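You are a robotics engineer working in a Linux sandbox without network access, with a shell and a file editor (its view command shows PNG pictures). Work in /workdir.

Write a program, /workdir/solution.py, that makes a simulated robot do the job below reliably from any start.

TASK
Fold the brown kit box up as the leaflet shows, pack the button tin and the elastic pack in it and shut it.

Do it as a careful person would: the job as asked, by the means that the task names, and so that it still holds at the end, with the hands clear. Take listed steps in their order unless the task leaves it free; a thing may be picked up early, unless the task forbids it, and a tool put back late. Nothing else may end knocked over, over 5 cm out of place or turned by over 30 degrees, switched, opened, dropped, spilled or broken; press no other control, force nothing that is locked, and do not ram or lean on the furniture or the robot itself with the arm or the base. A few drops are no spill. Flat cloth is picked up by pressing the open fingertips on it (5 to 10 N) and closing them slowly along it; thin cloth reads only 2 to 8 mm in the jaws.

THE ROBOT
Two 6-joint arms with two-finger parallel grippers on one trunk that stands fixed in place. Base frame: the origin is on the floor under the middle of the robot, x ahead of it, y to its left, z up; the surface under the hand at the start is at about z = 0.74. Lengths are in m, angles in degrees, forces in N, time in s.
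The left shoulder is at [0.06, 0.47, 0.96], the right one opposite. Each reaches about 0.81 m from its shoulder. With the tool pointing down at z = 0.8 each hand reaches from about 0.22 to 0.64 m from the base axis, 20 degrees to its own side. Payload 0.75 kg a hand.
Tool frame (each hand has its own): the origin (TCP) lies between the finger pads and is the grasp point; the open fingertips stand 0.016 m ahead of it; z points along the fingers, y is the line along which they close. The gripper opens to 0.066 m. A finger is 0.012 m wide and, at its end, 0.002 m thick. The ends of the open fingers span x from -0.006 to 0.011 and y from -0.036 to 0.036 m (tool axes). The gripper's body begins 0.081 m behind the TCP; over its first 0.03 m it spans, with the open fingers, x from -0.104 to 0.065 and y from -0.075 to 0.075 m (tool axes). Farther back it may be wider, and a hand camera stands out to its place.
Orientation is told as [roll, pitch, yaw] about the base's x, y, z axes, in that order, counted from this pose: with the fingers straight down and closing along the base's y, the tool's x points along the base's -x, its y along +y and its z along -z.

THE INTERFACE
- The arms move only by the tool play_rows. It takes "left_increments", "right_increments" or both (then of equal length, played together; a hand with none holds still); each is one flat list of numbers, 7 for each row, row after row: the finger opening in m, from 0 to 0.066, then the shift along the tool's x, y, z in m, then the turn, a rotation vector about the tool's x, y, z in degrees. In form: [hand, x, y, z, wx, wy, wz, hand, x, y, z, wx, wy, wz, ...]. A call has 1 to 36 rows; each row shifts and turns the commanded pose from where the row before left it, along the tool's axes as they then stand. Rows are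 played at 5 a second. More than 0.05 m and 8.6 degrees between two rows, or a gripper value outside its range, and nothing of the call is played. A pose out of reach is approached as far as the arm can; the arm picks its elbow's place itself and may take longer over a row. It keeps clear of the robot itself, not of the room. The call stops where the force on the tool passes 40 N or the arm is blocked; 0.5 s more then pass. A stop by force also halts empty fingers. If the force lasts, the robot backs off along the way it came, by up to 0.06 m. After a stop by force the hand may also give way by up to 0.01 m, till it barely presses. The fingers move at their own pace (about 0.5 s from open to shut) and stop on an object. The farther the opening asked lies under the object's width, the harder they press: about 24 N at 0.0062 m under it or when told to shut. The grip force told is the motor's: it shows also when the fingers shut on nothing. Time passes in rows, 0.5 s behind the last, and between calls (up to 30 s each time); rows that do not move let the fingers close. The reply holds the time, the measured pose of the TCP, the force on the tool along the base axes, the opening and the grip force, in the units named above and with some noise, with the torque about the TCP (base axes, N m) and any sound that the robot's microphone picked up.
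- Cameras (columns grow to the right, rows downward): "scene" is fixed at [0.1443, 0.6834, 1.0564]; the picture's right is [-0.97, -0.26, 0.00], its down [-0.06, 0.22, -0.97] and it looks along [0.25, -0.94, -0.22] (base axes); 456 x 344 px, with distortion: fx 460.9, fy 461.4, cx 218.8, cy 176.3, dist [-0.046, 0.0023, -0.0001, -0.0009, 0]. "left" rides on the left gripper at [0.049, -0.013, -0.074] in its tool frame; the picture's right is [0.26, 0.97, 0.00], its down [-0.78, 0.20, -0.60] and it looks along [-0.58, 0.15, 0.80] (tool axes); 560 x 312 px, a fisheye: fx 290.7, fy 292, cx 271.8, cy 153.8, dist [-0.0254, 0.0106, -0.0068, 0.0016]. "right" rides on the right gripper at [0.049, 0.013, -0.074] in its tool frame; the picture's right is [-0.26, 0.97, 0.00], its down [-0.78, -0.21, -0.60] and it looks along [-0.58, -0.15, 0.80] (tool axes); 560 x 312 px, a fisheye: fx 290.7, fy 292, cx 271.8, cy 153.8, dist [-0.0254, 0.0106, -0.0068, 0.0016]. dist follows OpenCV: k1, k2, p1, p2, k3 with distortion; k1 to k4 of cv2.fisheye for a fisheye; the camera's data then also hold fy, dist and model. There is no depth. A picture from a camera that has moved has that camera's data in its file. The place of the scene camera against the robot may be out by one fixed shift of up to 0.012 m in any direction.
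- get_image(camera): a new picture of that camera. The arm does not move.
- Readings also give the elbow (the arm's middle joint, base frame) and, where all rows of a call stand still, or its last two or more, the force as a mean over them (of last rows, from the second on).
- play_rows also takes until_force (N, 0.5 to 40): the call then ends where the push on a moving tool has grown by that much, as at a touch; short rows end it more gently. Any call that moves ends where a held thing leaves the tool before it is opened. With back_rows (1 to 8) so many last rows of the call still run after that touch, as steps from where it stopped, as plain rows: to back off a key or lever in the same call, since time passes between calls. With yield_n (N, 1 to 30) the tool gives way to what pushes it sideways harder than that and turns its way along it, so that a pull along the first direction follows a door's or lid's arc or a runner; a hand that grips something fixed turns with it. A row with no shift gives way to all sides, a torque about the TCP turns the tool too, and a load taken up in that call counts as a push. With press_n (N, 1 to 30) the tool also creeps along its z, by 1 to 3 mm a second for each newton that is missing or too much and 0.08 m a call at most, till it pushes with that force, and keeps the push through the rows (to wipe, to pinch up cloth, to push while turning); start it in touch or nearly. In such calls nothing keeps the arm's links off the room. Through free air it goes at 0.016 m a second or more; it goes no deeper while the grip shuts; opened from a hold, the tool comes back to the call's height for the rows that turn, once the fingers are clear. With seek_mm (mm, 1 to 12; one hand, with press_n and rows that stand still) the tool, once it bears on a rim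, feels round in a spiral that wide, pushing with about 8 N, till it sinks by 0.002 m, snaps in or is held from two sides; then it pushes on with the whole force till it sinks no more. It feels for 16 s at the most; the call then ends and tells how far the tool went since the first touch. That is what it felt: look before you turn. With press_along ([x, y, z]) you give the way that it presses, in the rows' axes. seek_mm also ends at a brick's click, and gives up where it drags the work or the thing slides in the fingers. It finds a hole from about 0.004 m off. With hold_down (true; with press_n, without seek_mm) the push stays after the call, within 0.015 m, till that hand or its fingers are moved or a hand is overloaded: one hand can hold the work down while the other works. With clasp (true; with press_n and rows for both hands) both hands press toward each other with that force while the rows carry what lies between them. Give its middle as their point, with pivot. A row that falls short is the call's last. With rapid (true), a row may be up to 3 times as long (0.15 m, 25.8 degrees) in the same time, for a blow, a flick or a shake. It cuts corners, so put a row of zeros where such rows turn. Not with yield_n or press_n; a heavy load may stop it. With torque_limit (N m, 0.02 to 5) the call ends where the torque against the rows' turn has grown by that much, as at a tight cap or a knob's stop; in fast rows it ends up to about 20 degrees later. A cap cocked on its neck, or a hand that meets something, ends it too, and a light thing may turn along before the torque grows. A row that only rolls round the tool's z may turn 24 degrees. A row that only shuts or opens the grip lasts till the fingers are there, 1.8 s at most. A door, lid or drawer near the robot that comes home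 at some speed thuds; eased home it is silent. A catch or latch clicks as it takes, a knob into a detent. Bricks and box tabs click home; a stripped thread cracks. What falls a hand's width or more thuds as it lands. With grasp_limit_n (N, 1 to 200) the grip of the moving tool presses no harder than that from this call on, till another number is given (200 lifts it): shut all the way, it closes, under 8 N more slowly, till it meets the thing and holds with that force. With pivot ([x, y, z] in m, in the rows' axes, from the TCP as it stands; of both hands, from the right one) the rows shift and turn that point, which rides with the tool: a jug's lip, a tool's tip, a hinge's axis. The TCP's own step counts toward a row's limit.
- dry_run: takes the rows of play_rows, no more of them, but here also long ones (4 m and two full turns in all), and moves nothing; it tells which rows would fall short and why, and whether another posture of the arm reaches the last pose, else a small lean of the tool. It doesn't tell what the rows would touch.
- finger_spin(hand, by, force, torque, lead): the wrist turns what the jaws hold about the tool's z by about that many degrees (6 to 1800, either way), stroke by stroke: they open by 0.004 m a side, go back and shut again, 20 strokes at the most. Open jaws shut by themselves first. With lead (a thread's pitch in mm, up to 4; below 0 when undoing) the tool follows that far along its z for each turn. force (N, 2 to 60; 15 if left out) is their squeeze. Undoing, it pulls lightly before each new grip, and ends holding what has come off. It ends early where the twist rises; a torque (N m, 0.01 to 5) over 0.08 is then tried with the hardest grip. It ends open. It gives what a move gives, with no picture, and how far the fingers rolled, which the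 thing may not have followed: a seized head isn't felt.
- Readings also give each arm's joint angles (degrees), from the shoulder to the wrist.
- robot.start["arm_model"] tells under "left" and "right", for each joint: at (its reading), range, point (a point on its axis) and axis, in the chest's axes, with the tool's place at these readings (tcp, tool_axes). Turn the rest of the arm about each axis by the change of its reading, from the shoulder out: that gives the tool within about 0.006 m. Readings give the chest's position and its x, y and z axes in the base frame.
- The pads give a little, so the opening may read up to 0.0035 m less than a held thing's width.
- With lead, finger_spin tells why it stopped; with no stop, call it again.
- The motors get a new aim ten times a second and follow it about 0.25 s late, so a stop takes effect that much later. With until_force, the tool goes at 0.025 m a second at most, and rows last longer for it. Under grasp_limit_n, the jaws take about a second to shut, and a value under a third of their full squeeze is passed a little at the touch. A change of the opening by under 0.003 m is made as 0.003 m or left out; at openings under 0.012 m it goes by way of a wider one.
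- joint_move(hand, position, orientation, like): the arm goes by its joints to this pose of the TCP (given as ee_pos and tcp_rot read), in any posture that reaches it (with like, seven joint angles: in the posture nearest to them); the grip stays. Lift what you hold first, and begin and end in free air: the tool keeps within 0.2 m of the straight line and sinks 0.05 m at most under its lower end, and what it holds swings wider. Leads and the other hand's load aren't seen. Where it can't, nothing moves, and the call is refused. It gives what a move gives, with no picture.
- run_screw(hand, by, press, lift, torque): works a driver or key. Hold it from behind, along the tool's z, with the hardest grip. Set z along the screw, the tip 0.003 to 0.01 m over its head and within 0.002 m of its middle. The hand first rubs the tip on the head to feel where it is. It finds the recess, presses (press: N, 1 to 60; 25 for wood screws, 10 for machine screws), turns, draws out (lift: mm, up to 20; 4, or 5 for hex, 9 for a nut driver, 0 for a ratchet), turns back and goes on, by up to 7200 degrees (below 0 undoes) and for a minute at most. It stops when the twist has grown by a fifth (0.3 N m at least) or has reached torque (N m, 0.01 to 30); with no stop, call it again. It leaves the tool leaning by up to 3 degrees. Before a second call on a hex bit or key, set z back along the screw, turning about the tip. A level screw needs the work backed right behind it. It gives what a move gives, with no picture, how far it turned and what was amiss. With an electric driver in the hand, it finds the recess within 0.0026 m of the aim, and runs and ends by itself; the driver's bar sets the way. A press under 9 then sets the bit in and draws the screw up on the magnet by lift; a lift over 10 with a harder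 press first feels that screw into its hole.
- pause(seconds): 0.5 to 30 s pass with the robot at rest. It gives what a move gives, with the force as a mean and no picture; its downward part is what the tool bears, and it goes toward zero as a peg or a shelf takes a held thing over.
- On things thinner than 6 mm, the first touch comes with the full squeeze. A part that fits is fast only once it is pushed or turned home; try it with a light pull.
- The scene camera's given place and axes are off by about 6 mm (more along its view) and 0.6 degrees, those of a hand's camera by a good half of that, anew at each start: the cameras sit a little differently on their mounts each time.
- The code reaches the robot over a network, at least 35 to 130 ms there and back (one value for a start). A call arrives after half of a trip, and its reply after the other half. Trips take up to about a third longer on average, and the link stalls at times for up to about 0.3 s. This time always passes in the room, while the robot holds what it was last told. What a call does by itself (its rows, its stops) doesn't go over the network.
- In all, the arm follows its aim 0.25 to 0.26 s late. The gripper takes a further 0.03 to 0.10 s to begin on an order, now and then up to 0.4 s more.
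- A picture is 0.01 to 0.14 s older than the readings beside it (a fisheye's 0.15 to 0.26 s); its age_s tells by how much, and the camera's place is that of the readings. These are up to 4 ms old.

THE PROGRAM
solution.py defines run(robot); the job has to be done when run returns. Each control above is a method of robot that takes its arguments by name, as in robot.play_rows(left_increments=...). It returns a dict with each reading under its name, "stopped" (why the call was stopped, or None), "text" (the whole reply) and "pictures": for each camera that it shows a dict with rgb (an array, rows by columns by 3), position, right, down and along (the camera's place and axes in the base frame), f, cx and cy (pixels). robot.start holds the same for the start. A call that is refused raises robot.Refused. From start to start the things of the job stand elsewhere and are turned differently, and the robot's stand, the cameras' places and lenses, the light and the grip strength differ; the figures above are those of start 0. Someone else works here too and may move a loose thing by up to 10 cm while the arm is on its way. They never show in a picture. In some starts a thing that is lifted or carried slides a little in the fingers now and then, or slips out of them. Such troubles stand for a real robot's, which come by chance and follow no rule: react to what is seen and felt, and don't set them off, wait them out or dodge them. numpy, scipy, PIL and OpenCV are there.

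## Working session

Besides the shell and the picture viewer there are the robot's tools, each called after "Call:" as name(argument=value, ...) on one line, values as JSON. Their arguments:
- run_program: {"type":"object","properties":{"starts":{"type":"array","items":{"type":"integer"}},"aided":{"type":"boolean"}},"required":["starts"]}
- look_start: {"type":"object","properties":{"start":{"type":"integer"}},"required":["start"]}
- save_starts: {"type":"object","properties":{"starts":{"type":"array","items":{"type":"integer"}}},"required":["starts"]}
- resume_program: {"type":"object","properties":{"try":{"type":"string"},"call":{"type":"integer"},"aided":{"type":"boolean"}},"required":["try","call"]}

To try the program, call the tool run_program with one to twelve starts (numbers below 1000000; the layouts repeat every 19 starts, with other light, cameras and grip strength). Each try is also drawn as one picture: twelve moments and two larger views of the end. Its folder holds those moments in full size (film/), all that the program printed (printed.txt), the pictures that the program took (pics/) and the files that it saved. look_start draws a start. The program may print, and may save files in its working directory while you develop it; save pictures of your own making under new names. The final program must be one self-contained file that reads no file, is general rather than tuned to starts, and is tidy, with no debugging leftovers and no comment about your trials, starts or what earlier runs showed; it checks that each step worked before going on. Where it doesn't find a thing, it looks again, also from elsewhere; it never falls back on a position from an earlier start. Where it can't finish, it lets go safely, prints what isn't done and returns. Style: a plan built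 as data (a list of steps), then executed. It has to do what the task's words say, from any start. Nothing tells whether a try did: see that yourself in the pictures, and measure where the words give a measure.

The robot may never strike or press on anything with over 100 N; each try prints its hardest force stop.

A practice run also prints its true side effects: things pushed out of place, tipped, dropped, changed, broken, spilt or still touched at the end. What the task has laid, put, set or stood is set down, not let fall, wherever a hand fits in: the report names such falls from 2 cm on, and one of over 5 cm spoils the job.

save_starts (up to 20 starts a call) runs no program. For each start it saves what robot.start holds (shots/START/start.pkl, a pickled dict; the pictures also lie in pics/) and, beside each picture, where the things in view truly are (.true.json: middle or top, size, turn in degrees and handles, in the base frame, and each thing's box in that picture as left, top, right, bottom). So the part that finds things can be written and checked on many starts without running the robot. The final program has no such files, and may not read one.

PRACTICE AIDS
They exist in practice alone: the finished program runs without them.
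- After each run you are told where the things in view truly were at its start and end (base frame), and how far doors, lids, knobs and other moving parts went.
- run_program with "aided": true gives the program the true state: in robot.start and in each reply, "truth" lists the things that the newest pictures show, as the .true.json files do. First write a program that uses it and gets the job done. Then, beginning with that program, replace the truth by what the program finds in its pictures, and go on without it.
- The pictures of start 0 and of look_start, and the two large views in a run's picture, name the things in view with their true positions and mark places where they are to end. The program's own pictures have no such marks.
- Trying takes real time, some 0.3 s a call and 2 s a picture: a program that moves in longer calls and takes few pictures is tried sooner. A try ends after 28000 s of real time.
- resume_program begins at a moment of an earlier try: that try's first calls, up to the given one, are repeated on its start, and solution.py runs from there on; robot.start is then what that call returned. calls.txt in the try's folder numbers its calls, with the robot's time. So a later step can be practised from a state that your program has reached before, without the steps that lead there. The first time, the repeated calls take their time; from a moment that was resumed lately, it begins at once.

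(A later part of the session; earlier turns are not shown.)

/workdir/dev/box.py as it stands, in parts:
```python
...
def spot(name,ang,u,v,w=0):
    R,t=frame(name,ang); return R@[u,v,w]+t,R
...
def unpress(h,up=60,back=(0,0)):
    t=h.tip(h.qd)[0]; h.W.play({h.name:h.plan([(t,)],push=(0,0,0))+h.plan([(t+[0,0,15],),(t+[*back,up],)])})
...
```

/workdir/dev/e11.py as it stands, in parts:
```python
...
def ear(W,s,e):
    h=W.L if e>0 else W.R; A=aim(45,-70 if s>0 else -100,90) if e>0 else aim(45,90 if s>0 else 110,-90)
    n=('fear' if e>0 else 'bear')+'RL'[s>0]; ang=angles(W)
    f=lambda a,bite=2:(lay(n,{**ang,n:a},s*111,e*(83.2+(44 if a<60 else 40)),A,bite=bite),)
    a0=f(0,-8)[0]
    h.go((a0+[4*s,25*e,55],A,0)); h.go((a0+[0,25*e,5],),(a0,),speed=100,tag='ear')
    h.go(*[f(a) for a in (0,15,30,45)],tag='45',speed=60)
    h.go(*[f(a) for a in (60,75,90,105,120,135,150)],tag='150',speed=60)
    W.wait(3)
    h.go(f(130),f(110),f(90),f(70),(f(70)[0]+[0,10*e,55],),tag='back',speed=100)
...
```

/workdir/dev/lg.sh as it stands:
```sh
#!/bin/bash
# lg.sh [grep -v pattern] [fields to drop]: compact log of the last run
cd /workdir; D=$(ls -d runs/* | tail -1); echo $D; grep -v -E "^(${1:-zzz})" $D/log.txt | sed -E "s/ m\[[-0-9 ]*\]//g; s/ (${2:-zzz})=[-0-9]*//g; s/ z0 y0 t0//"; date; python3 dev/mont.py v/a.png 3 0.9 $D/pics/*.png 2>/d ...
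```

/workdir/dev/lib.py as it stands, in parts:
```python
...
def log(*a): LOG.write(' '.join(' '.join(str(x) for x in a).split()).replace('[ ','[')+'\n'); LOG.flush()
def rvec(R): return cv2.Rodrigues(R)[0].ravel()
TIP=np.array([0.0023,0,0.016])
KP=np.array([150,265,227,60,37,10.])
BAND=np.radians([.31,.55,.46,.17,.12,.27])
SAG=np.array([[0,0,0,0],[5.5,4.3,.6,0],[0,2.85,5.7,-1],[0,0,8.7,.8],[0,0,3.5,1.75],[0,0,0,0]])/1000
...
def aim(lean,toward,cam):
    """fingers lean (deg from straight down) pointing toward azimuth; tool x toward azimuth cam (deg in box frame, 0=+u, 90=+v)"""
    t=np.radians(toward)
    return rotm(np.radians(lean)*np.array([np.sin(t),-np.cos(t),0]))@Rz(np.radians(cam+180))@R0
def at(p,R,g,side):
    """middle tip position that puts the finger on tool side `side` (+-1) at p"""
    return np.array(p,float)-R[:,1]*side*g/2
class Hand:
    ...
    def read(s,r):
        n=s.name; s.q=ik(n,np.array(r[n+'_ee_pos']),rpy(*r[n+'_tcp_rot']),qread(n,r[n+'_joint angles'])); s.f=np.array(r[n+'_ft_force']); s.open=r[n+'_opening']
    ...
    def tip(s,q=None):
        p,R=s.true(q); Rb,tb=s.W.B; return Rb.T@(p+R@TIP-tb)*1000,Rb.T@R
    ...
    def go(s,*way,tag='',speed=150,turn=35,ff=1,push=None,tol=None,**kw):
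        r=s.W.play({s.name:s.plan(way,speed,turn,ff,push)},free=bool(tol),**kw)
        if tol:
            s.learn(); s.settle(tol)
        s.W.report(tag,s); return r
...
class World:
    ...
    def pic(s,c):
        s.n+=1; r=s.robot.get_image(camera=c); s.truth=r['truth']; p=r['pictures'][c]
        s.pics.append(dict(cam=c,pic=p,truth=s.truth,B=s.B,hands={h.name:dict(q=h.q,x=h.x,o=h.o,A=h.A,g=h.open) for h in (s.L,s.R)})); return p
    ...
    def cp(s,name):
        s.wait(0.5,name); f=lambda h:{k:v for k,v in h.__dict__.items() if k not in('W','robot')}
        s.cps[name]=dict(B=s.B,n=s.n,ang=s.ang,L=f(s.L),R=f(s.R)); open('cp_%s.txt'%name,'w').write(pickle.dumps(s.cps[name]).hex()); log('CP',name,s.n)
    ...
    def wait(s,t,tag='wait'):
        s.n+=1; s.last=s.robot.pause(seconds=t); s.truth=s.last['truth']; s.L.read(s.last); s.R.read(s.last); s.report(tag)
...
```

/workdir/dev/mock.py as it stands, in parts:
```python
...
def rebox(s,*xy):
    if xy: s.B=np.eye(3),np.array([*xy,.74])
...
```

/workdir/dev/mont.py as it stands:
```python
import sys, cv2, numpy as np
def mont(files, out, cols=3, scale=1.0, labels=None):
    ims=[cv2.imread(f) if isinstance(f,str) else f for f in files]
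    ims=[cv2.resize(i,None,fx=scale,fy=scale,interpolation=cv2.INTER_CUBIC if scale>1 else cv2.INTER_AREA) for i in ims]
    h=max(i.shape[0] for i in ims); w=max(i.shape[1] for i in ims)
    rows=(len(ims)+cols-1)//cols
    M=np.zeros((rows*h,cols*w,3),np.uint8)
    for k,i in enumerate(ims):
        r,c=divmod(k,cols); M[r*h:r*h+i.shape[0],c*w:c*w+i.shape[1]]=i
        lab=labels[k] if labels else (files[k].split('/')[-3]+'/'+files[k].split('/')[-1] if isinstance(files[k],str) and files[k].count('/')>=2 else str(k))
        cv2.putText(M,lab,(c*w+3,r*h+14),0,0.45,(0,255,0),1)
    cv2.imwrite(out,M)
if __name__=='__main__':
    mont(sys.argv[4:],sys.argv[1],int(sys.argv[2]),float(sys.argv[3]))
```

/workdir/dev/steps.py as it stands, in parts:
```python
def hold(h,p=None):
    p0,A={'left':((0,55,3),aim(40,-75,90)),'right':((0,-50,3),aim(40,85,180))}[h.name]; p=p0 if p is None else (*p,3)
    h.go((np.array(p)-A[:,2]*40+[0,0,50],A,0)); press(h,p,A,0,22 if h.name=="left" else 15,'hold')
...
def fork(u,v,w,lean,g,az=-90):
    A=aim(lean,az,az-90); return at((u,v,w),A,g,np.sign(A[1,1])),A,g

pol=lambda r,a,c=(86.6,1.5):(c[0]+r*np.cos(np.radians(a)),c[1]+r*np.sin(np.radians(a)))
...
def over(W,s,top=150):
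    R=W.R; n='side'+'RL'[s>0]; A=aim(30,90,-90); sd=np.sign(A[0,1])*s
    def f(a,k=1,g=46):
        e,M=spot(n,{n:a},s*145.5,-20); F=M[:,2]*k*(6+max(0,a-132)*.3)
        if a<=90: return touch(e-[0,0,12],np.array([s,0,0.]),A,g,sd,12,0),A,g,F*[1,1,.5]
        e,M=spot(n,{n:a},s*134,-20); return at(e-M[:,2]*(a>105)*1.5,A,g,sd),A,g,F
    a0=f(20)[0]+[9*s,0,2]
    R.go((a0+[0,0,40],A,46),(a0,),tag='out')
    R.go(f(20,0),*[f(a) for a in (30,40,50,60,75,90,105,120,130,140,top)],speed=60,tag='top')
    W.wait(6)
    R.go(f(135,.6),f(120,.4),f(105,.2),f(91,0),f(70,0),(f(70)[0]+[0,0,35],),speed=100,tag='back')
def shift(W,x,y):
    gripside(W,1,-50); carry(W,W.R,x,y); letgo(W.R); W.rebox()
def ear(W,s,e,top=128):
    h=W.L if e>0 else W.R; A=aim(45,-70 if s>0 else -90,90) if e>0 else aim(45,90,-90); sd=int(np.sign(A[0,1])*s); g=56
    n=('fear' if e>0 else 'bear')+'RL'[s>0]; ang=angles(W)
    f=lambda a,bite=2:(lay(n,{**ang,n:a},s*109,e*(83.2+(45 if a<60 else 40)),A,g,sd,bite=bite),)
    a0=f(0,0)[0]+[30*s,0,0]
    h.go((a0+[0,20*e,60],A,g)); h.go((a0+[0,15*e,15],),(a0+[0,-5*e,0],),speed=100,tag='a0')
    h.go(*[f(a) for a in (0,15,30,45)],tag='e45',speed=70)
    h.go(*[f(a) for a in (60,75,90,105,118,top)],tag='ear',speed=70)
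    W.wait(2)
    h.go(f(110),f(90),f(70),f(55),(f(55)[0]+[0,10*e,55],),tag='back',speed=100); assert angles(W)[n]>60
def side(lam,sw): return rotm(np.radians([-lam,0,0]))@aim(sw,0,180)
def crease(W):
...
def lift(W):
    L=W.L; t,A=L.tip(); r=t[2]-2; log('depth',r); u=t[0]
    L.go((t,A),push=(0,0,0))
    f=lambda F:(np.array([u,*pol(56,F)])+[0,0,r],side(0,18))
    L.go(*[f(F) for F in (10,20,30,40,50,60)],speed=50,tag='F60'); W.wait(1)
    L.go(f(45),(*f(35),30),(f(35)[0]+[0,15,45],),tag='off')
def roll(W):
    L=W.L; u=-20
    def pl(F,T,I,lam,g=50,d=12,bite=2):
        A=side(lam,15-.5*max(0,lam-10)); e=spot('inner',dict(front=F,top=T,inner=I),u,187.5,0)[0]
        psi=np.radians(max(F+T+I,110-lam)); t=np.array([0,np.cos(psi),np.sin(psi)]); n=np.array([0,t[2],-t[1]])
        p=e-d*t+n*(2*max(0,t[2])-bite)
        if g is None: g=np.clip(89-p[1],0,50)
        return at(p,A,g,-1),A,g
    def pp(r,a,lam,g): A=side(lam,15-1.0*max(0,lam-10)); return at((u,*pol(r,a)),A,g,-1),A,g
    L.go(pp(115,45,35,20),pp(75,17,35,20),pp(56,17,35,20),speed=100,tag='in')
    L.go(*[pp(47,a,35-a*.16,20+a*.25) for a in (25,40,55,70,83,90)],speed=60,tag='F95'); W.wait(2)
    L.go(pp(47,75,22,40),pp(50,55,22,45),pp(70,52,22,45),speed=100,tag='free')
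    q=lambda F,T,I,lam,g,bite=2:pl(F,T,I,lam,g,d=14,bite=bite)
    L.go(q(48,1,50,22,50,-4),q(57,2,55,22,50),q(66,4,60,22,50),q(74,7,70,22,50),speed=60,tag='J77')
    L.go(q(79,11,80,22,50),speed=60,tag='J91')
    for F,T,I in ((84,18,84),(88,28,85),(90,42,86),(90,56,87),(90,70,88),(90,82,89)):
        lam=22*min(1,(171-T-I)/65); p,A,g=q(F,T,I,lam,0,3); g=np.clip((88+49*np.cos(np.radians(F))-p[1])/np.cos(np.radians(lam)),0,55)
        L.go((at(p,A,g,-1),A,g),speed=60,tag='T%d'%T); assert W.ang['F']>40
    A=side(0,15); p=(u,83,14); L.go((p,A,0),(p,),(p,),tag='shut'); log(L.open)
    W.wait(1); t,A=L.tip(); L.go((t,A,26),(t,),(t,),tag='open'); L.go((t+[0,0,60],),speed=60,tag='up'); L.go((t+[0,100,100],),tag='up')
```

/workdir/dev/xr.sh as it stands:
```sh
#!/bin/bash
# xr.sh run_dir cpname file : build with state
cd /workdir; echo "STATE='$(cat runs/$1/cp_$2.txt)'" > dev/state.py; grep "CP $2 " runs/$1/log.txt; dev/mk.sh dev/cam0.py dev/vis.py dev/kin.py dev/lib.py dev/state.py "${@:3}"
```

Call:
resume_program(try="041_start6", call=81, aided=true)

```text
start 6: the program ran to its end; ended at 282 s after 132 calls; force stops 0; side effects: kit box is still touched; picture: runs/043_start6/film.png
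truly, at the start (base frame, m): brown kit box middle [0.377, -0.12, 0.741], turned 161.0 degrees; button tin middle [0.428, 0.218, 0.755], turned 29.0 degrees; brown kit box inside top [0.377, -0.122, 0.743], turned 161.0 degrees; elastic pack middle [0.393, 0.294, 0.755], turned 20.0 degrees; notions tray middle [0.411, 0.256, 0.746], turned 25.0 degrees; brown kit box right side middle [0.262, -0.082, 0.741], turned to 0.0 degrees (shut 90.0, open 0.0); brown kit box front wall middle [0.412, -0.015, 0.741], turned to -0.0 degrees (shut 90.0, open 0.0); brown kit box right front ear middle [0.298, 0.025, 0.741], turned to -0.0 degrees (shut 90.0, open 0.0); brown kit box wall top middle [0.421, 0.011, 0.741], turned to -0.0 degrees (shut 90.0, open 0.0); brown kit box back wall middle [0.342, -0.226, 0.741], turned to -0.0 degrees (shut 90.0, open 0.0); brown kit box inner wall middle [0.43, 0.037, 0.741], turned to -0.0 degrees (shut 90.0, open 0.0); brown kit box right back ear middle [0.227, -0.187, 0.741], turned to 0.0 degrees (shut 90.0, open 0.0); brown kit box left side middle [0.492, -0.159, 0.741], turned to 0.0 degrees (shut 90.0, open 0.0); brown kit box left front ear middle [0.528, -0.052, 0.741], turned to -0.0 degrees (shut 90.0, open 0.0); brown kit box left back ear middle [0.457, -0.264, 0.741], turned to 0.0 degrees (shut 90.0, open 0.0); brown kit box lid middle [0.308, -0.326, 0.741], turned to -0.0 degrees (shut 90.0, open 0.0)
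truly, at the end (base frame, m): brown kit box middle [0.351, -0.136, 0.741], turned -178.0 degrees; button tin middle [0.428, 0.218, 0.755], turned 29.0 degrees; brown kit box inside top [0.351, -0.138, 0.743], turned -178.0 degrees; elastic pack middle [0.393, 0.294, 0.755], turned 20.0 degrees; brown kit box back wall middle [0.355, -0.248, 0.741], turned to 0.1 degrees (shut 90.0, open 0.0); brown kit box right back ear middle [0.279, -0.23, 0.77], turned to 73.3 degrees (shut 90.0, open 0.0); brown kit box right side middle [0.25, -0.14, 0.766], turned to 80.3 degrees (shut 90.0, open 0.0); brown kit box left back ear middle [0.428, -0.223, 0.77], turned to 76.4 degrees (shut 90.0, open 0.0); brown kit box left side middle [0.451, -0.133, 0.766], turned to 80.3 degrees (shut 90.0, open 0.0); brown kit box inner wall middle [0.347, -0.028, 0.809], turned to 49.5 degrees (shut 90.0, open 0.0); brown kit box right front ear middle [0.275, -0.051, 0.771], turned to 80.2 degrees (shut 90.0, open 0.0); brown kit box front wall middle [0.347, -0.035, 0.761], turned to 52.9 degrees (shut 90.0, open 0.0); brown kit box wall top middle [0.347, -0.019, 0.784], turned to 12.9 degrees (shut 90.0, open 0.0); brown kit box left front ear middle [0.42, -0.046, 0.771], turned to 80.2 degrees (shut 90.0, open 0.0); brown kit box lid middle [0.358, -0.353, 0.742], turned to -0.1 degrees (shut 90.0, open 0.0); brown kit box left lid wing middle [0.469, -0.353, 0.742], turned to 0.4 degrees (shut 90.0, open 0.0)
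truly, parts that move: brown kit box right side turns from 90 (shut) to 0 (open) degrees: 0 at the start, 0 to 89.4 on the way, 80.3 at the end; brown kit box front wall turns from 90 (shut) to 0 (open) degrees: -0 at the start, -0 to 94.1 on the way, 52.9 at the end; brown kit box right front ear turns from 90 (shut) to 0 (open) degrees: -0 at the start, -24.6 to 126.7 on the way, 80.2 at the end; brown kit box wall top turns from 90 (shut) to 0 (open) degrees: -0 at the start, -0 to 30.5 on the way, 12.9 at the end; brown kit box back wall turns from 90 (shut) to 0 (open) degrees: -0 at the start, -0.7 to 0.4 on the way, 0.1 at the end; brown kit box inner wall turns from 90 (shut) to 0 (open) degrees: -0 at the start, -0 to 87 on the way, 49.5 at the end; brown kit box right back ear turns from 90 (shut) to 0 (open) degrees: 0 at the start, -26.5 to 131.7 on the way, 73.3 at the end; brown kit box left side turns from 90 (shut) to 0 (open) degrees: 0 at the start, 0 to 85.7 on the way, 80.3 at the end
```

```bash
cd /workdir; dev/lg.sh 'a0|wait|off' 'beL|beR'
```

```text
runs/043_start6
e45 r[-39 -114 12] e[-1 2 -2] f[-8 -2 4] box 0 0 feL=-12 feR=-25 sL=85 sR=89
ear r[-34 -60 13] e[1 1 -1] f[6 0 -7] box 0 0 feL=-12 feR=-25 sL=85 sR=86
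back r[-34 -119 68] e[-1 2 -2] f[4 1 -6] box 0 0 feL=-12 feR=-25 sL=85 sR=85
e45 r[42 -115 16] e[3 1 0] f[9 -2 -6] box -1 0 feL=-12 feR=-25 sL=86 sR=85
ear r[37 -59 17] e[1 2 0] f[-7 -4 5] box -1 0 feL=-12 feR=-25 sL=82 sR=85
back r[33 -119 71] e[-1 2 -1] f[7 1 -6] box -1 0 feL=-12 feR=-25 sL=81 sR=85
hold r[3 -47 2] e[3 3 0] f[-7 -5 24] box 2 -2 feL=-12 feR=-25 sL=81 sR=85
e45 l[59 124 10] e[18 10 -1] f[6 -1 -3] box 0 0 feL=20 feR=-25 sL=84 sR=85
ear l[39 56 14] e[1 -2 2] f[-10 13 4] box 0 0 feL=132 feR=-25 sL=80 sR=85
back l[35 119 62] e[-1 0 -5] f[7 -9 -6] box 0 0 feL=74 feR=-24 sL=80 sR=85
e45 l[-43 114 16] e[-4 -3 -1] f[-8 8 4] box 1 -0 feL=74 feR=47 sL=80 sR=86
ear l[-33 61 20] e[3 0 3] f[-8 11 5] box 1 -0 feL=74 feR=126 sL=80 sR=85
back l[-35 121 66] e[-1 0 -5] f[6 -8 -6] box 1 -0 feL=74 feR=71 sL=80 sR=84
ears box 1 -0 feL=74 feR=71 sL=80 sR=84
CP ears 135
grip r[-100 45 32] e[-1 0 0] f[1 2 4] box -1 0 feL=74 feR=71 sL=80 sR=86
open 0.0019
lift r[-101 45 63] e[-1 0 -1] f[0 0 -6] box -3 -1 z18 y0 t8 feL=73 feR=71 sL=80 sR=80
under l[-37 157 21] e[3 2 -1] f[-6 10 3] box -4 -2 z19 y0 t8 F=4 I=1 T=2 feL=73 feR=70 sL=80 sR=79
lower r[-99 47 42] e[1 1 2] f[1 0 3] box -1 1 z7 y0 t2 B=-1 F=10 I=4 T=5 feL=73 feR=70 sL=80 sR=85
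shut l[-41 156 20] e[-1 -7 6] f[1 -5 4] box -2 2 z5 y0 t2 F=6 I=18 T=14 feL=73 feR=70 sL=80 sR=85
open 0.0021
press l[-38 162 13] e[2 -1 -2] f[-1 2 6] box 0 8 F=5 I=22 T=14 feL=73 feR=70 sL=80 sR=85
k0.3 l[-52 174 13] e[-1 2 -7] f[0 1 -2] box -4 25 z3 y4 t2 I=42 T=15 feL=73 feR=70 sL=80 sR=85
k0.6 l[-62 179 22] e[1 0 -2] f[0 3 7] box -9 36 z14 y5 t7 F=1 I=59 T=14 feL=73 feR=70 sL=80 sR=85
k1.0 l[-75 189 21] e[2 0 -4] f[-1 10 6] box -37 49 z11 y1 t6 F=1 I=83 T=13 feL=73 feR=70 sR=85
hold r[-20 -17 2] e[0 3 0] f[-5 -3 20] box -1 1 F=4 I=82 T=11 feL=73 feR=70 sL=80 sR=85
creased box 0 0 F=4 I=82 T=11 feL=73 feR=70 sL=80 sR=85
CP creased 170
depth 17.105616292283912
F60 l[-35 119 59] e[0 4 -8] f[-6 16 -5] box 0 1 F=54 I=33 T=3 feL=78 feR=79 sL=77 sR=78
lifted box 0 0 F=26 I=45 T=4 feL=74 feR=71 sL=77 sR=78
CP lifted 178
in l[-19 147 13] e[1 -1 1] f[-6 8 3] box 0 0 F=27 I=49 T=4 feL=74 feR=71 sL=77 sR=78
F95 l[-14 110 41] e[6 4 0] f[-6 12 3] box 1 -1 F=89 I=49 T=4 feL=89 feR=89 sL=76 sR=76
free l[-21 150 44] e[-1 0 -4] f[6 -9 -4] box 1 -1 F=47 I=49 T=4 feL=75 feR=75 sL=76 sR=76
J77 l[-18 98 63] e[2 0 2] f[-5 11 2] box 1 -1 F=73 I=64 T=6 feL=84 feR=85 sL=76 sR=76
J91 l[-18 87 56] e[2 -1 3] f[-5 11 4] box 1 -1 F=78 I=73 T=8 feL=86 feR=86 sL=76 sR=76
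T18 l[-18 74 53] e[2 -2 7] f[-6 12 7] box 1 -1 F=85 I=76 T=9 feL=92 feR=91 sL=76 sR=76
T28 l[-18 68 53] e[2 -5 14] f[-6 14 11] box 1 -1 F=92 I=71 T=8 feL=100 feR=100 sL=76 sR=77
T42 l[-18 68 51] e[2 -5 20] f[-10 22 18] box 1 -1 F=93 I=74 T=10 feL=101 feR=102 sL=77 sR=77
T56 l[-17 68 51] e[3 -7 25] f[-9 21 19] box 1 -1 F=93 I=80 T=8 feL=102 feR=102 sL=78 sR=78
T70 l[-16 71 52] e[4 -8 29] f[-5 8 23] box 1 -1 F=93 I=81 T=10 feL=102 feR=102 sL=79 sR=79
T82 l[-15 73 54] e[5 -9 33] f[-8 19 23] box 1 -1 F=93 I=78 T=14 feL=103 feR=103 sL=79 sR=79
shut l[-12 73 54] e[8 -10 40] f[-2 3 31] box 1 -1 F=94 I=58 T=30 feL=114 feR=115 sL=80 sR=80
0.0
open l[-12 69 57] e[0 -3 2] f[1 -6 -2] box 2 -1 F=85 I=69 T=23 feL=88 feR=88 sL=80 sR=80
up l[-14 74 110] e[-1 1 -5] f[0 0 -5] box 2 -1 F=53 I=50 T=13 feL=80 feR=80 sL=80 sR=80
up l[-12 173 151] e[0 0 -3] f[5 -12 -2] box 2 -1 F=53 I=50 T=13 feL=80 feR=80 sL=80 sR=80
rolled box 2 -1 F=53 I=50 T=13 feL=80 feR=80 sL=80 sR=80
CP rolled 213
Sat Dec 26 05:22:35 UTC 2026
```

```bash
cd /workdir
python3 - <<'E'
s=open('dev/steps.py').read()
s=s.replace("aim(45,-70 if s>0 else -90,90) if e>0","aim(42,-82 if s>0 else -100,90) if e>0").replace("def ear(W,s,e,top=128)","def ear(W,s,e,top=146)").replace("(60,75,90,105,118,top)","(60,75,90,105,120,135,top)").replace("h.go(f(110),f(90),f(70),f(55),(f(55)[0]+[0,10*e,55],),tag='back',speed=100)","h.go(f(125),f(105),f(85),f(68),(f(68)[0]+[0,10*e,55],),tag='back',speed=100)")
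s=s.replace("W.wait(6)","W.wait(10)")
open('dev/steps.py','w').write(s)
E
cat > dev/e17.py <<'E'
def run(robot):
    W=World(robot); L,R=W.L,W.R
    over(W,1,158); over(W,-1,153); W.rebox(); W.cp('sides')
    ear(W,-1,-1); W.rebox(); ear(W,1,-1); W.rebox(); unpress(L,80,(0,60)); hold(R); W.rebox(); ear(W,1,1); W.rebox(); ear(W,-1,1); W.cp('ears')
    L.go(fork(-50,215,70,45,30)); unpress(R,80); W.rebox(); crease(W); W.cp('creased'); lift(W); W.rebox(); W.cp('lifted')
    W.pic('scene')
E
sed -i 's/a0=f(20)\[0\]+\[9\*s,0,2\]/a0=f(20)[0]+[9*s,0,2]; R.go((R.tip()[0]*[1,1,0]+[0,0,85],))/; s/R.go((a0+\[0,0,40\],A,46),(a0,),tag=.out.)/R.go((a0+[0,0,70],A,46),(a0,),tag="out")/' dev/steps.py
dev/xr.sh 041_start6 sides dev/box.py dev/steps.py dev/e17.py; python3 dev/mock.py
```

```text
CP sides 81
out ; top ; back ; out ; top ; back ; a0 r q4>35 D<0.280 low38 3s q5<166; e45 r q4>46 D<0.304 low38 2s q5<164; ear ; back ; a0 ; e45 ; ear ; back ; hold ; a0 ; e45 ; ear l q4>31 D<0.585 low43 2s q5<76; back ; a0 ; e45 ; ear ; back ; grip ; lift ; under ; lower ; shut ; off ; press ; k0.3 ; k0.6 ; k1.0 ; hold ; F60 ; off ; mock ok
```

Call:
resume_program(try="041_start6", call=81, aided=true)

```text
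start 6: the program crashed; ended at 197 s after 41 calls; force stops 0; side effects: kit box is still touched; picture: runs/044_start6/film.png
truly, at the start (base frame, m): brown kit box middle [0.377, -0.12, 0.741], turned 161.0 degrees; button tin middle [0.428, 0.218, 0.755], turned 29.0 degrees; brown kit box inside top [0.377, -0.122, 0.743], turned 161.0 degrees; elastic pack middle [0.393, 0.294, 0.755], turned 20.0 degrees; notions tray middle [0.411, 0.256, 0.746], turned 25.0 degrees; brown kit box right side middle [0.262, -0.082, 0.741], turned to 0.0 degrees (shut 90.0, open 0.0); brown kit box front wall middle [0.412, -0.015, 0.741], turned to -0.0 degrees (shut 90.0, open 0.0); brown kit box right front ear middle [0.298, 0.025, 0.741], turned to -0.0 degrees (shut 90.0, open 0.0); brown kit box wall top middle [0.421, 0.011, 0.741], turned to -0.0 degrees (shut 90.0, open 0.0); brown kit box back wall middle [0.342, -0.226, 0.741], turned to -0.0 degrees (shut 90.0, open 0.0); brown kit box inner wall middle [0.43, 0.037, 0.741], turned to -0.0 degrees (shut 90.0, open 0.0); brown kit box right back ear middle [0.227, -0.187, 0.741], turned to 0.0 degrees (shut 90.0, open 0.0); brown kit box left side middle [0.492, -0.159, 0.741], turned to 0.0 degrees (shut 90.0, open 0.0); brown kit box left front ear middle [0.528, -0.052, 0.741], turned to -0.0 degrees (shut 90.0, open 0.0); brown kit box left back ear middle [0.457, -0.264, 0.741], turned to 0.0 degrees (shut 90.0, open 0.0); brown kit box lid middle [0.308, -0.326, 0.741], turned to -0.0 degrees (shut 90.0, open 0.0)
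truly, at the end (base frame, m): brown kit box middle [0.388, -0.184, 0.741], turned -178.0 degrees; button tin middle [0.428, 0.218, 0.755], turned 29.0 degrees; brown kit box inside top [0.388, -0.185, 0.743], turned -178.0 degrees; elastic pack middle [0.393, 0.294, 0.755], turned 20.0 degrees; brown kit box front wall middle [0.384, -0.072, 0.742], turned to 0.1 degrees (shut 90.0, open 0.0); brown kit box wall top middle [0.383, -0.045, 0.742], turned to 0.0 degrees (shut 90.0, open 0.0); brown kit box back wall middle [0.391, -0.295, 0.742], turned to 0.1 degrees (shut 90.0, open 0.0); brown kit box left back ear middle [0.502, -0.286, 0.766], turned to -33.2 degrees (shut 90.0, open 0.0); brown kit box inner wall middle [0.382, -0.017, 0.742], turned to -0.0 degrees (shut 90.0, open 0.0); brown kit box right side middle [0.29, -0.187, 0.766], turned to 87.0 degrees (shut 90.0, open 0.0); brown kit box left side middle [0.483, -0.181, 0.766], turned to 91.8 degrees (shut 90.0, open 0.0); brown kit box right front ear middle [0.274, -0.078, 0.765], turned to -25.7 degrees (shut 90.0, open 0.0); brown kit box right back ear middle [0.32, -0.274, 0.767], turned to 79.6 degrees (shut 90.0, open 0.0); brown kit box left front ear middle [0.5, -0.075, 0.767], turned to -41.9 degrees (shut 90.0, open 0.0); brown kit box lid middle [0.394, -0.401, 0.742], turned to -0.1 degrees (shut 90.0, open 0.0); brown kit box left lid wing middle [0.505, -0.401, 0.742], turned to 0.2 degrees (shut 90.0, open 0.0)
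truly, parts that move: brown kit box right side turns from 90 (shut) to 0 (open) degrees: 0 at the start, 0 to 154.1 on the way, 87 at the end; brown kit box front wall turns from 90 (shut) to 0 (open) degrees: -0 at the start, -0 to 0.1 on the way, 0.1 at the end; brown kit box right front ear turns from 90 (shut) to 0 (open) degrees: -0 at the start, -48.6 to -0 on the way, -25.7 at the end; brown kit box wall top turns from 90 (shut) to 0 (open) degrees: -0 at the start, -0 to -0 on the way, 0 at the end; brown kit box back wall turns from 90 (shut) to 0 (open) degrees: -0 at the start, -0 to 0.1 on the way, 0.1 at the end; brown kit box inner wall turns from 90 (shut) to 0 (open) degrees: -0 at the start, -0 to -0 on the way, -0 at the end; brown kit box right back ear turns from 90 (shut) to 0 (open) degrees: 0 at the start, -57 to 142.9 on the way, 79.6 at the end; brown kit box left side turns from 90 (shut) to 0 (open) degrees: 0 at the start, 0 to 159.8 on the way, 91.8 at the end
Traceback (most recent call last):
  File "solution.py", line 436, in run
    ear(W,-1,-1); W.rebox(); ear(W,1,-1); W.rebox(); unpress(L,80,(0,60)); hold(R); W.rebox(); ear(W,1,1); W.rebox(); ear(W,-1,1); W.cp('ears')
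                             ~~~^^^^^^^^
  File "solution.py", line 391, in ear
    h.go(f(125),f(105),f(85),f(68),(f(68)[0]+[0,10*e,55],),tag='back',speed=100); assert angles(W)[n]>60
                                                                                         ^^^^^^^^^^^^^^^
AssertionError
```

```bash
cd /workdir; dev/lg.sh 'a0|off|e45|out' 'zzz'
```

```text
runs/044_start6
top r[42 -19 22] e[2 1 4] f[8 1 18] box -1 0 beL=-31 beR=-26 feL=-31 feR=-25 sL=148 sR=89
wait box -2 -1 beL=-75 beR=-26 feL=-75 feR=-25 sL=160 sR=89
back r[90 -18 69] e[-1 2 -1] f[0 0 -5] box -2 -1 beL=-42 beR=-26 feL=-42 feR=-25 sL=95 sR=89
top r[-40 -19 20] e[1 1 -1] f[-18 -9 22] box 0 0 z0 y1 t0 beL=-42 beR=-56 feL=-42 feR=-48 sL=95 sR=154
wait box 1 -0 z0 y1 t0 beL=-42 beR=-57 feL=-42 feR=-49 sL=95 sR=154
back r[-90 -18 70] e[2 2 0] f[0 -1 -7] box 1 -0 z0 y1 t0 beL=-42 beR=-31 feL=-42 feR=-26 sL=95 sR=92
sides box 0 0 beL=-42 beR=-31 feL=-42 feR=-26 sL=95 sR=92
CP sides 100
ear r[-40 -53 11] e[1 1 -2] f[6 -1 -6] box 0 0 beL=-42 beR=143 feL=-42 feR=-26 sL=95 sR=88
wait box 0 0 beL=-42 beR=143 feL=-42 feR=-26 sL=95 sR=88
back r[-33 -109 66] e[-1 2 -1] f[7 2 -6] box 0 0 beL=-42 beR=80 feL=-42 feR=-26 sL=95 sR=87
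ear r[39 -51 11] e[0 4 0] f[-6 -2 5] box 0 0 beL=-33 beR=80 feL=-42 feR=-26 sL=92 sR=87
wait box 0 0 beL=-33 beR=80 feL=-42 feR=-26 sL=92 sR=87
back r[31 -107 63] e[-1 4 -3] f[6 1 -6] box 0 0 beL=-33 beR=80 feL=-42 feR=-26 sL=92 sR=87
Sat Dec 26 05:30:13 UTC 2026
```

```bash
cd /workdir; python3 - <<'E'
s=open('dev/steps.py').read()
a=s.index("    a0=f(0,0)[0]+[30*s,0,0]"); b=s.index("    h.go(*[f(a) for a in (60,75,90,105,120")
s=s[:a]+'''    a0=at((s*(104+56*np.sin(np.radians(10-min(ang[n],-10)))),e*116,12),A,g,sd)
    h.go((a0+[0,20*e,60],A,g)); h.go((a0+[0,15*e,15],),(a0,),speed=100,tag='a0')
    h.go((at((s*110,e*119,12),A,g,sd),),*[f(a) for a in (0,15,30,45)],tag='e45',speed=70)
'''+s[b:]
open('dev/steps.py','w').write(s)
E
sed -i '/over(W,1,158)/d' dev/e17.py
dev/xr.sh 044_start6 sides dev/box.py dev/steps.py dev/e17.py; python3 dev/mock.py
```

```text
CP sides 100
a0 r q4>36 D<0.280 low36 3s q5<164; e45 r q4>47 D<0.310 low36 2s q5<162; ear ; back ; a0 ; e45 ; ear ; back ; hold ; a0 ; e45 ; ear l q4>29 D<0.580 low37 2s q5<76; back ; a0 ; e45 ; ear ; back ; grip ; lift ; under ; lower ; shut ; off ; press ; k0.3 ; k0.6 ; k1.0 ; hold ; F60 ; off ; mock ok
```

Call:
resume_program(try="044_start6", call=100, aided=true)

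```text
start 6: the program ran to its end; ended at 294 s after 98 calls; force stops 0; side effects: kit box is still touched; picture: runs/045_start6/film.png
truly, at the start (base frame, m): brown kit box middle [0.377, -0.12, 0.741], turned 161.0 degrees; button tin middle [0.428, 0.218, 0.755], turned 29.0 degrees; brown kit box inside top [0.377, -0.122, 0.743], turned 161.0 degrees; elastic pack middle [0.393, 0.294, 0.755], turned 20.0 degrees; notions tray middle [0.411, 0.256, 0.746], turned 25.0 degrees; brown kit box right side middle [0.262, -0.082, 0.741], turned to 0.0 degrees (shut 90.0, open 0.0); brown kit box front wall middle [0.412, -0.015, 0.741], turned to -0.0 degrees (shut 90.0, open 0.0); brown kit box right front ear middle [0.298, 0.025, 0.741], turned to -0.0 degrees (shut 90.0, open 0.0); brown kit box wall top middle [0.421, 0.011, 0.741], turned to -0.0 degrees (shut 90.0, open 0.0); brown kit box back wall middle [0.342, -0.226, 0.741], turned to -0.0 degrees (shut 90.0, open 0.0); brown kit box inner wall middle [0.43, 0.037, 0.741], turned to -0.0 degrees (shut 90.0, open 0.0); brown kit box right back ear middle [0.227, -0.187, 0.741], turned to 0.0 degrees (shut 90.0, open 0.0); brown kit box left side middle [0.492, -0.159, 0.741], turned to 0.0 degrees (shut 90.0, open 0.0); brown kit box left front ear middle [0.528, -0.052, 0.741], turned to -0.0 degrees (shut 90.0, open 0.0); brown kit box left back ear middle [0.457, -0.264, 0.741], turned to 0.0 degrees (shut 90.0, open 0.0); brown kit box lid middle [0.308, -0.326, 0.741], turned to -0.0 degrees (shut 90.0, open 0.0)
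truly, at the end (base frame, m): brown kit box middle [0.353, -0.135, 0.741], turned -177.0 degrees; button tin middle [0.428, 0.218, 0.755], turned 29.0 degrees; brown kit box inside top [0.353, -0.137, 0.743], turned -177.0 degrees; elastic pack middle [0.393, 0.294, 0.755], turned 20.0 degrees; brown kit box inner wall middle [0.344, 0.008, 0.789], turned to 45.3 degrees (shut 90.0, open 0.0); brown kit box right back ear middle [0.286, -0.227, 0.768], turned to 79.5 degrees (shut 90.0, open 0.0); brown kit box right side middle [0.254, -0.141, 0.766], turned to 84.7 degrees (shut 90.0, open 0.0); brown kit box back wall middle [0.359, -0.246, 0.741], turned to 0.1 degrees (shut 90.0, open 0.0); brown kit box wall top middle [0.345, -0.002, 0.765], turned to 2.7 degrees (shut 90.0, open 0.0); brown kit box left back ear middle [0.429, -0.218, 0.768], turned to 81.7 degrees (shut 90.0, open 0.0); brown kit box right front ear middle [0.278, -0.052, 0.769], turned to 81.1 degrees (shut 90.0, open 0.0); brown kit box front wall middle [0.346, -0.027, 0.752], turned to 26.0 degrees (shut 90.0, open 0.0); brown kit box left side middle [0.451, -0.129, 0.766], turned to 85.3 degrees (shut 90.0, open 0.0); brown kit box left front ear middle [0.417, -0.045, 0.768], turned to 84.1 degrees (shut 90.0, open 0.0); brown kit box lid middle [0.365, -0.352, 0.742], turned to -0.1 degrees (shut 90.0, open 0.0); brown kit box right lid wing middle [0.255, -0.362, 0.742], turned to 0.5 degrees (shut 90.0, open 0.0)
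truly, parts that move: brown kit box right side turns from 90 (shut) to 0 (open) degrees: 0 at the start, 0 to 154.1 on the way, 84.7 at the end; brown kit box front wall turns from 90 (shut) to 0 (open) degrees: -0 at the start, -0 to 54.1 on the way, 26 at the end; brown kit box right front ear turns from 90 (shut) to 0 (open) degrees: -0 at the start, -48.6 to 144 on the way, 81.1 at the end; brown kit box wall top turns from 90 (shut) to 0 (open) degrees: -0 at the start, -0 to 14 on the way, 2.7 at the end; brown kit box back wall turns from 90 (shut) to 0 (open) degrees: -0 at the start, -0.6 to 0.2 on the way, 0.1 at the end; brown kit box inner wall turns from 90 (shut) to 0 (open) degrees: -0 at the start, -0 to 88.1 on the way, 45.3 at the end; brown kit box right back ear turns from 90 (shut) to 0 (open) degrees: 0 at the start, -57 to 143 on the way, 79.5 at the end; brown kit box left side turns from 90 (shut) to 0 (open) degrees: 0 at the start, 0 to 159.8 on the way, 85.3 at the end
```

```bash
cd /workdir; dev/lg.sh 'a0|off|e45|out|wait' 'beL|beR'
```

```text
runs/045_start6
ear r[-40 -52 11] e[1 1 -2] f[7 0 -6] box 0 0 feL=-42 feR=-26 sL=95 sR=87
back r[-32 -109 66] e[0 2 -1] f[6 1 -6] box 0 0 feL=-42 feR=-26 sL=95 sR=87
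ear r[40 -53 11] e[1 1 0] f[-8 -4 5] box 0 0 feL=-42 feR=-26 sL=83 sR=87
back r[31 -107 63] e[-1 3 -3] f[6 2 -5] box 0 0 feL=-42 feR=-26 sL=83 sR=87
hold r[2 -48 2] e[2 2 0] f[-8 -5 27] box 1 -2 feL=-42 feR=-26 sL=83 sR=87
ear l[46 49 16] e[0 -2 2] f[-8 11 4] box 1 1 feL=150 feR=-26 sL=86 sR=87
back l[33 110 65] e[-2 0 -6] f[7 -8 -4] box 1 1 feL=84 feR=-26 sL=85 sR=87
ear l[-41 50 14] e[4 0 2] f[-8 14 4] box 0 0 feL=84 feR=143 sL=85 sR=87
back l[-35 109 64] e[-2 -1 -4] f[8 -10 -6] box 0 0 feL=84 feR=81 sL=85 sR=87
ears box 0 0 feL=84 feR=81 sL=85 sR=87
CP ears 154
grip r[-97 45 31] e[1 0 -1] f[2 2 5] box 1 -1 feL=84 feR=81 sL=85 sR=88
open 0.0019
lift r[-98 45 61] e[-1 -1 -2] f[-2 -1 -6] box -1 -1 z18 y0 t8 feL=84 feR=81 sL=85 sR=81
under l[-37 156 21] e[3 1 -1] f[-5 8 4] box -0 -4 z18 y0 t8 F=4 I=2 T=2 feL=84 feR=81 sL=85 sR=81
lower r[-96 44 40] e[1 -1 0] f[0 0 4] box 2 -2 z6 y0 t2 B=-1 F=10 I=4 T=5 feL=84 feR=81 sL=85 sR=87
shut l[-42 156 20] e[-2 -7 6] f[1 -7 3] box 1 1 z5 y0 t2 F=5 I=19 T=14 feL=84 feR=81 sL=85 sR=87
open 0.0021
press l[-39 161 14] e[1 -1 -1] f[0 0 6] box 2 6 F=5 I=22 T=14 feL=84 feR=81 sL=85 sR=87
k0.3 l[-53 173 15] e[-1 2 -5] f[0 1 -1] box 1 25 z4 y4 t2 I=43 T=14 feL=84 feR=81 sL=85 sR=87
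k0.6 l[-62 178 23] e[1 -1 -1] f[-1 6 8] box -6 35 z15 y6 t8 F=1 I=60 T=13 feL=84 feR=81 sL=85 sR=87
k1.0 l[-76 188 22] e[2 0 -4] f[-2 9 6] box -34 48 z10 y1 t5 F=1 I=84 T=12 feL=84 feR=81 sR=87
hold r[-19 -15 2] e[1 5 0] f[-6 -3 20] box -2 2 F=3 I=84 T=10 feL=84 feR=81 sL=85 sR=87
creased box 0 0 F=3 I=84 T=10 feL=84 feR=81 sL=85 sR=87
CP creased 189
depth 17.066142844149645
F60 l[-39 118 61] e[0 4 -6] f[-4 14 -4] box 1 -0 F=54 I=35 T=2 feL=84 feR=84 sL=85 sR=85
lifted box 0 0 F=26 I=45 T=3 feL=84 feR=81 sL=85 sR=85
CP lifted 197
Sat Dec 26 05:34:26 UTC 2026
```

```bash
cd /workdir; python3 - <<'E'
s=open('dev/steps.py').read()
a=s.index("def roll(W):")
s=s[:a]+'''def roll(W):
    L=W.L; u=-20
    def pl(F,T,I,lam,d=13,bite=1):
        A=side(lam,15-.5*max(0,lam-10)); e=spot('inner',dict(front=F,top=T,inner=I),u,187.5,0)[0]
        psi=np.radians(F+T+I); t=np.array([0,np.cos(psi),np.sin(psi)]); n=np.array([0,t[2],-t[1]]); p=e-d*t+n*(2*max(0,t[2])-bite)
        g=50 if T<20 else np.clip((89+49*np.cos(np.radians(F))-p[1])/np.cos(np.radians(lam)),0,55)
        return at(p,A,g,-1),A,g,-n*9*np.clip((I-46)/42,0,1)*np.clip((85-T)/30,0,1)
    def pp(r,a,lam,g): A=side(lam,15-1.0*max(0,lam-10)); return at((u,*pol(r,a)),A,g,-1),A,g
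    L.go(pp(115,45,35,20),pp(75,17,35,20),pp(56,17,35,20),speed=100,tag='in')
    L.go(*[pp(47,a,35-a*.16,20+a*.25) for a in (25,40,55,68,78)],speed=60,tag='F80'); W.wait(2)
    L.go(pp(47,65,22,40),pp(50,50,22,45),pp(70,47,22,45),speed=100,tag='free')
    L.go(pl(42,1,46,22,bite=-4),pl(52,1,52,22),pl(61,2,60,22),pl(70,5,70,22),speed=60,tag='J75')
    L.go(pl(76,9,80,22),speed=60,tag='J89')
    for F,T,I in ((78,18,86),(80,30,88),(82,42,88),(85,56,88),(87,70,88),(88,82,89)):
        L.go(pl(F,T,I,22*min(1,(171-T-I)/55)),speed=60,tag='T%d'%T); assert W.ang['F']>40
    A=side(0,15); p=(u,83,16); L.go((p,A,0,(0,0,0)),(p,),(p,),tag='shut'); log(L.open)
    W.wait(1); t,A=L.tip(); L.go((t,A,26),(t,),(t,),tag='open'); L.go((t+[0,0,60],),speed=60,tag='up'); L.go((t+[0,100,100],),tag='up')
'''
open('dev/steps.py','w').write(s)
E
cat > dev/e17.py <<'E'
def run(robot):
    W=World(robot); L,R=W.L,W.R
    roll(W); W.pic('scene'); W.cp('rolled')
E
dev/xr.sh 045_start6 lifted dev/box.py dev/steps.py dev/e17.py; python3 dev/mock.py
```

```text
CP lifted 197
in ; F80 ; free ; J75 ; J89 ; T18 ; T30 ; T42 ; T56 ; T70 ; T82 l q4>67 D<0.573 low102 1s q5<76; shut l q4>70 D<0.572 low99 1s q5<75; open l q4>70 D<0.572 low99 1s q5<75; up l q4>72 D<0.577 low111 2s q5<75; up ; mock ok
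```

Call:
resume_program(try="045_start6", call=197, aided=true)

```text
start 6: the program ran to its end; ended at 328 s after 34 calls; force stops 0; side effects: kit box is still touched; picture: runs/046_start6/film.png
truly, at the start (base frame, m): brown kit box middle [0.377, -0.12, 0.741], turned 161.0 degrees; button tin middle [0.428, 0.218, 0.755], turned 29.0 degrees; brown kit box inside top [0.377, -0.122, 0.743], turned 161.0 degrees; elastic pack middle [0.393, 0.294, 0.755], turned 20.0 degrees; notions tray middle [0.411, 0.256, 0.746], turned 25.0 degrees; brown kit box right side middle [0.262, -0.082, 0.741], turned to 0.0 degrees (shut 90.0, open 0.0); brown kit box front wall middle [0.412, -0.015, 0.741], turned to -0.0 degrees (shut 90.0, open 0.0); brown kit box right front ear middle [0.298, 0.025, 0.741], turned to -0.0 degrees (shut 90.0, open 0.0); brown kit box wall top middle [0.421, 0.011, 0.741], turned to -0.0 degrees (shut 90.0, open 0.0); brown kit box back wall middle [0.342, -0.226, 0.741], turned to -0.0 degrees (shut 90.0, open 0.0); brown kit box inner wall middle [0.43, 0.037, 0.741], turned to -0.0 degrees (shut 90.0, open 0.0); brown kit box right back ear middle [0.227, -0.187, 0.741], turned to 0.0 degrees (shut 90.0, open 0.0); brown kit box left side middle [0.492, -0.159, 0.741], turned to 0.0 degrees (shut 90.0, open 0.0); brown kit box left front ear middle [0.528, -0.052, 0.741], turned to -0.0 degrees (shut 90.0, open 0.0); brown kit box left back ear middle [0.457, -0.264, 0.741], turned to 0.0 degrees (shut 90.0, open 0.0); brown kit box lid middle [0.308, -0.326, 0.741], turned to -0.0 degrees (shut 90.0, open 0.0)
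truly, at the end (base frame, m): brown kit box middle [0.354, -0.136, 0.741], turned -177.0 degrees; button tin middle [0.428, 0.218, 0.755], turned 29.0 degrees; brown kit box inside top [0.354, -0.138, 0.743], turned -177.0 degrees; elastic pack middle [0.393, 0.294, 0.755], turned 20.0 degrees; brown kit box right back ear middle [0.29, -0.228, 0.765], turned to 79.4 degrees (shut 90.0, open 0.0); brown kit box right side middle [0.258, -0.141, 0.766], turned to 91.3 degrees (shut 90.0, open 0.0); brown kit box back wall middle [0.36, -0.247, 0.741], turned to 0.0 degrees (shut 90.0, open 0.0); brown kit box left back ear middle [0.427, -0.219, 0.765], turned to 81.6 degrees (shut 90.0, open 0.0); brown kit box left side middle [0.449, -0.131, 0.766], turned to 91.8 degrees (shut 90.0, open 0.0); brown kit box inner wall middle [0.348, -0.031, 0.802], turned to 79.5 degrees (shut 90.0, open 0.0); brown kit box right front ear middle [0.283, -0.056, 0.765], turned to 88.4 degrees (shut 90.0, open 0.0); brown kit box wall top middle [0.347, -0.016, 0.782], turned to 3.3 degrees (shut 90.0, open 0.0); brown kit box front wall middle [0.348, -0.034, 0.761], turned to 50.5 degrees (shut 90.0, open 0.0); brown kit box left front ear middle [0.416, -0.049, 0.765], turned to 88.5 degrees (shut 90.0, open 0.0); brown kit box lid middle [0.365, -0.353, 0.741], turned to -0.0 degrees (shut 90.0, open 0.0); brown kit box right lid wing middle [0.255, -0.362, 0.742], turned to 0.5 degrees (shut 90.0, open 0.0)
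truly, parts that move: brown kit box right side turns from 90 (shut) to 0 (open) degrees: 0 at the start, 0 to 92.1 on the way, 91.3 at the end; brown kit box front wall turns from 90 (shut) to 0 (open) degrees: -0 at the start, -0 to 90.7 on the way, 50.5 at the end; brown kit box right front ear turns from 90 (shut) to 0 (open) degrees: -0 at the start, -25.7 to 144 on the way, 88.4 at the end; brown kit box wall top turns from 90 (shut) to 0 (open) degrees: -0 at the start, -0 to 14 on the way, 3.3 at the end; brown kit box back wall turns from 90 (shut) to 0 (open) degrees: -0 at the start, -0.6 to 0.2 on the way, 0 at the end; brown kit box inner wall turns from 90 (shut) to 0 (open) degrees: -0 at the start, -0 to 137.7 on the way, 79.5 at the end; brown kit box right back ear turns from 90 (shut) to 0 (open) degrees: 0 at the start, -31.1 to 143 on the way, 79.4 at the end; brown kit box left side turns from 90 (shut) to 0 (open) degrees: 0 at the start, 0 to 95.1 on the way, 91.8 at the end
```

```bash
cd /workdir; dev/lg.sh 'a0|off|e45|out|wait' 'beL|beR'
```

```text
runs/046_start6
in l[-20 148 11] e[0 0 -1] f[-6 8 4] box 0 0 F=27 I=49 T=3 feL=84 feR=81 sL=85 sR=85
F80 l[-16 118 39] e[4 3 -1] f[-5 13 2] box -0 -1 F=79 I=50 T=4 feL=88 feR=88 sL=85 sR=84
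free l[-22 155 42] e[-2 -1 -3] f[6 -9 -4] box -0 -1 F=42 I=50 T=3 feL=84 feR=81 sL=85 sR=84
J75 l[-20 103 62] e[0 0 -2] f[-5 10 4] box -0 -1 F=67 I=69 T=7 feL=86 feR=86 sL=85 sR=83
J89 l[-20 94 49] e[0 2 -6] f[-4 10 5] box -0 -1 F=69 I=88 T=10 feL=87 feR=86 sL=85 sR=83
T18 l[-20 92 39] e[0 4 -7] f[-3 9 7] box -0 -1 F=70 I=103 T=11 feL=87 feR=87 sL=86 sR=86
T30 l[-21 86 37] e[-1 6 -3] f[-4 10 12] box -0 -1 F=72 I=110 T=12 feL=89 feR=89 sL=90 sR=90
T42 l[-20 82 38] e[0 3 3] f[-4 8 15] box -0 -1 F=75 I=111 T=11 feL=92 feR=91 sL=90 sR=90
T56 l[-20 80 38] e[0 1 10] f[-2 2 15] box 1 -1 F=78 I=116 T=7 feL=93 feR=93 sL=91 sR=91
T70 l[-20 78 37] e[0 -3 14] f[-5 9 13] box 1 -1 F=83 I=126 T=1 feL=94 feR=89 sL=92 sR=92
STOP stopped in row 4 (left hand): the held thing left the tool; the commanded pose is now the measured one
T82 l[-20 79 34] e[0 0 0] f[-3 8 0] box 1 -1 F=91 I=138 T=12 feL=92 feR=92 sL=92 sR=92
shut l[-19 78 35] e[1 -5 19] f[-4 5 19] box 1 -1 F=91 I=137 T=13 feL=92 feR=92 sL=92 sR=92
0.0143
open l[-20 77 34] e[-1 -1 -1] f[2 -5 1] box 1 -1 F=86 I=127 T=8 feL=90 feR=90 sL=92 sR=92
up l[-20 79 88] e[-1 1 -6] f[0 0 -5] box 1 -1 F=51 I=80 T=3 feL=88 feR=88 sL=92 sR=91
up l[-19 179 131] e[0 1 -4] f[5 -11 -2] box 1 -1 F=51 I=80 T=3 feL=88 feR=88 sL=92 sR=91
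rolled box 1 -1 F=50 I=80 T=3 feL=88 feR=88 sL=92 sR=91
CP rolled 231
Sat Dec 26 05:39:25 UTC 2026
```

```bash
cd /workdir
cat > dev/e17.py <<'E'
def run(robot):
    W=World(robot); L,R=W.L,W.R; u=-20
    def pl(F,T,I,lam,d=6,bite=1):
        A=side(lam,15-.5*max(0,lam-10)); e=spot('inner',dict(front=F,top=T,inner=I),u,187.5,0)[0]
        psi=np.radians(F+T+I); t=np.array([0,np.cos(psi),np.sin(psi)]); n=np.array([0,t[2],-t[1]]); p=e-d*t+n*(2*max(0,t[2])-bite)
        g=np.clip((91+49*np.cos(np.radians(F))-p[1])/np.cos(np.radians(lam)),0,58)
        return at(p,A,g,-1),A,g,-n*6*np.clip((I-80)/50,0,1)
    p=pl(50,3,80,22,bite=-5); L.go((p[0]+[0,30,50],*p[1:]),p)
    L.go(pl(56,4,86,22),pl(65,6,100,22),pl(72,9,112,18),pl(78,11,122,10),speed=60,tag='a')
    L.go(pl(85,12,132,3),pl(88,13,138,0),speed=60,tag='b')
    A=side(0,15); p=(u,80,20)
    L.go(((u,78,21),A,16,(0,0,0)),(p,A,8),(p,),(p,),tag='shut'); log(L.open)
    L.go(((u,83,16),A,0,(0,0,0)),((u,83,14),),((u,83,14),),tag='shut'); log(L.open)
    W.wait(2); log(L.open); L.go(((u,83,14),),push=(0,0,-18),tag='pull'); log(L.open); W.pic('scene')
    W.wait(2); t,A=L.tip(); L.go((t,A,20,(0,0,0)),(t,),(t,),tag='open'); W.cp('pinched')
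E
dev/xr.sh 046_start6 rolled dev/box.py dev/steps.py dev/e17.py; python3 dev/mock.py
```

```text
CP rolled 231
a ; b l q4>67 D<0.576 low107 1s q5<75; shut l q4>71 D<0.577 low103 1s q5<75; shut l q4>70 D<0.572 low97 1s q5<75; pull l q4>70 D<0.572 low97 1s q5<75; open l q4>70 D<0.572 low97 1s q5<75; mock ok
```

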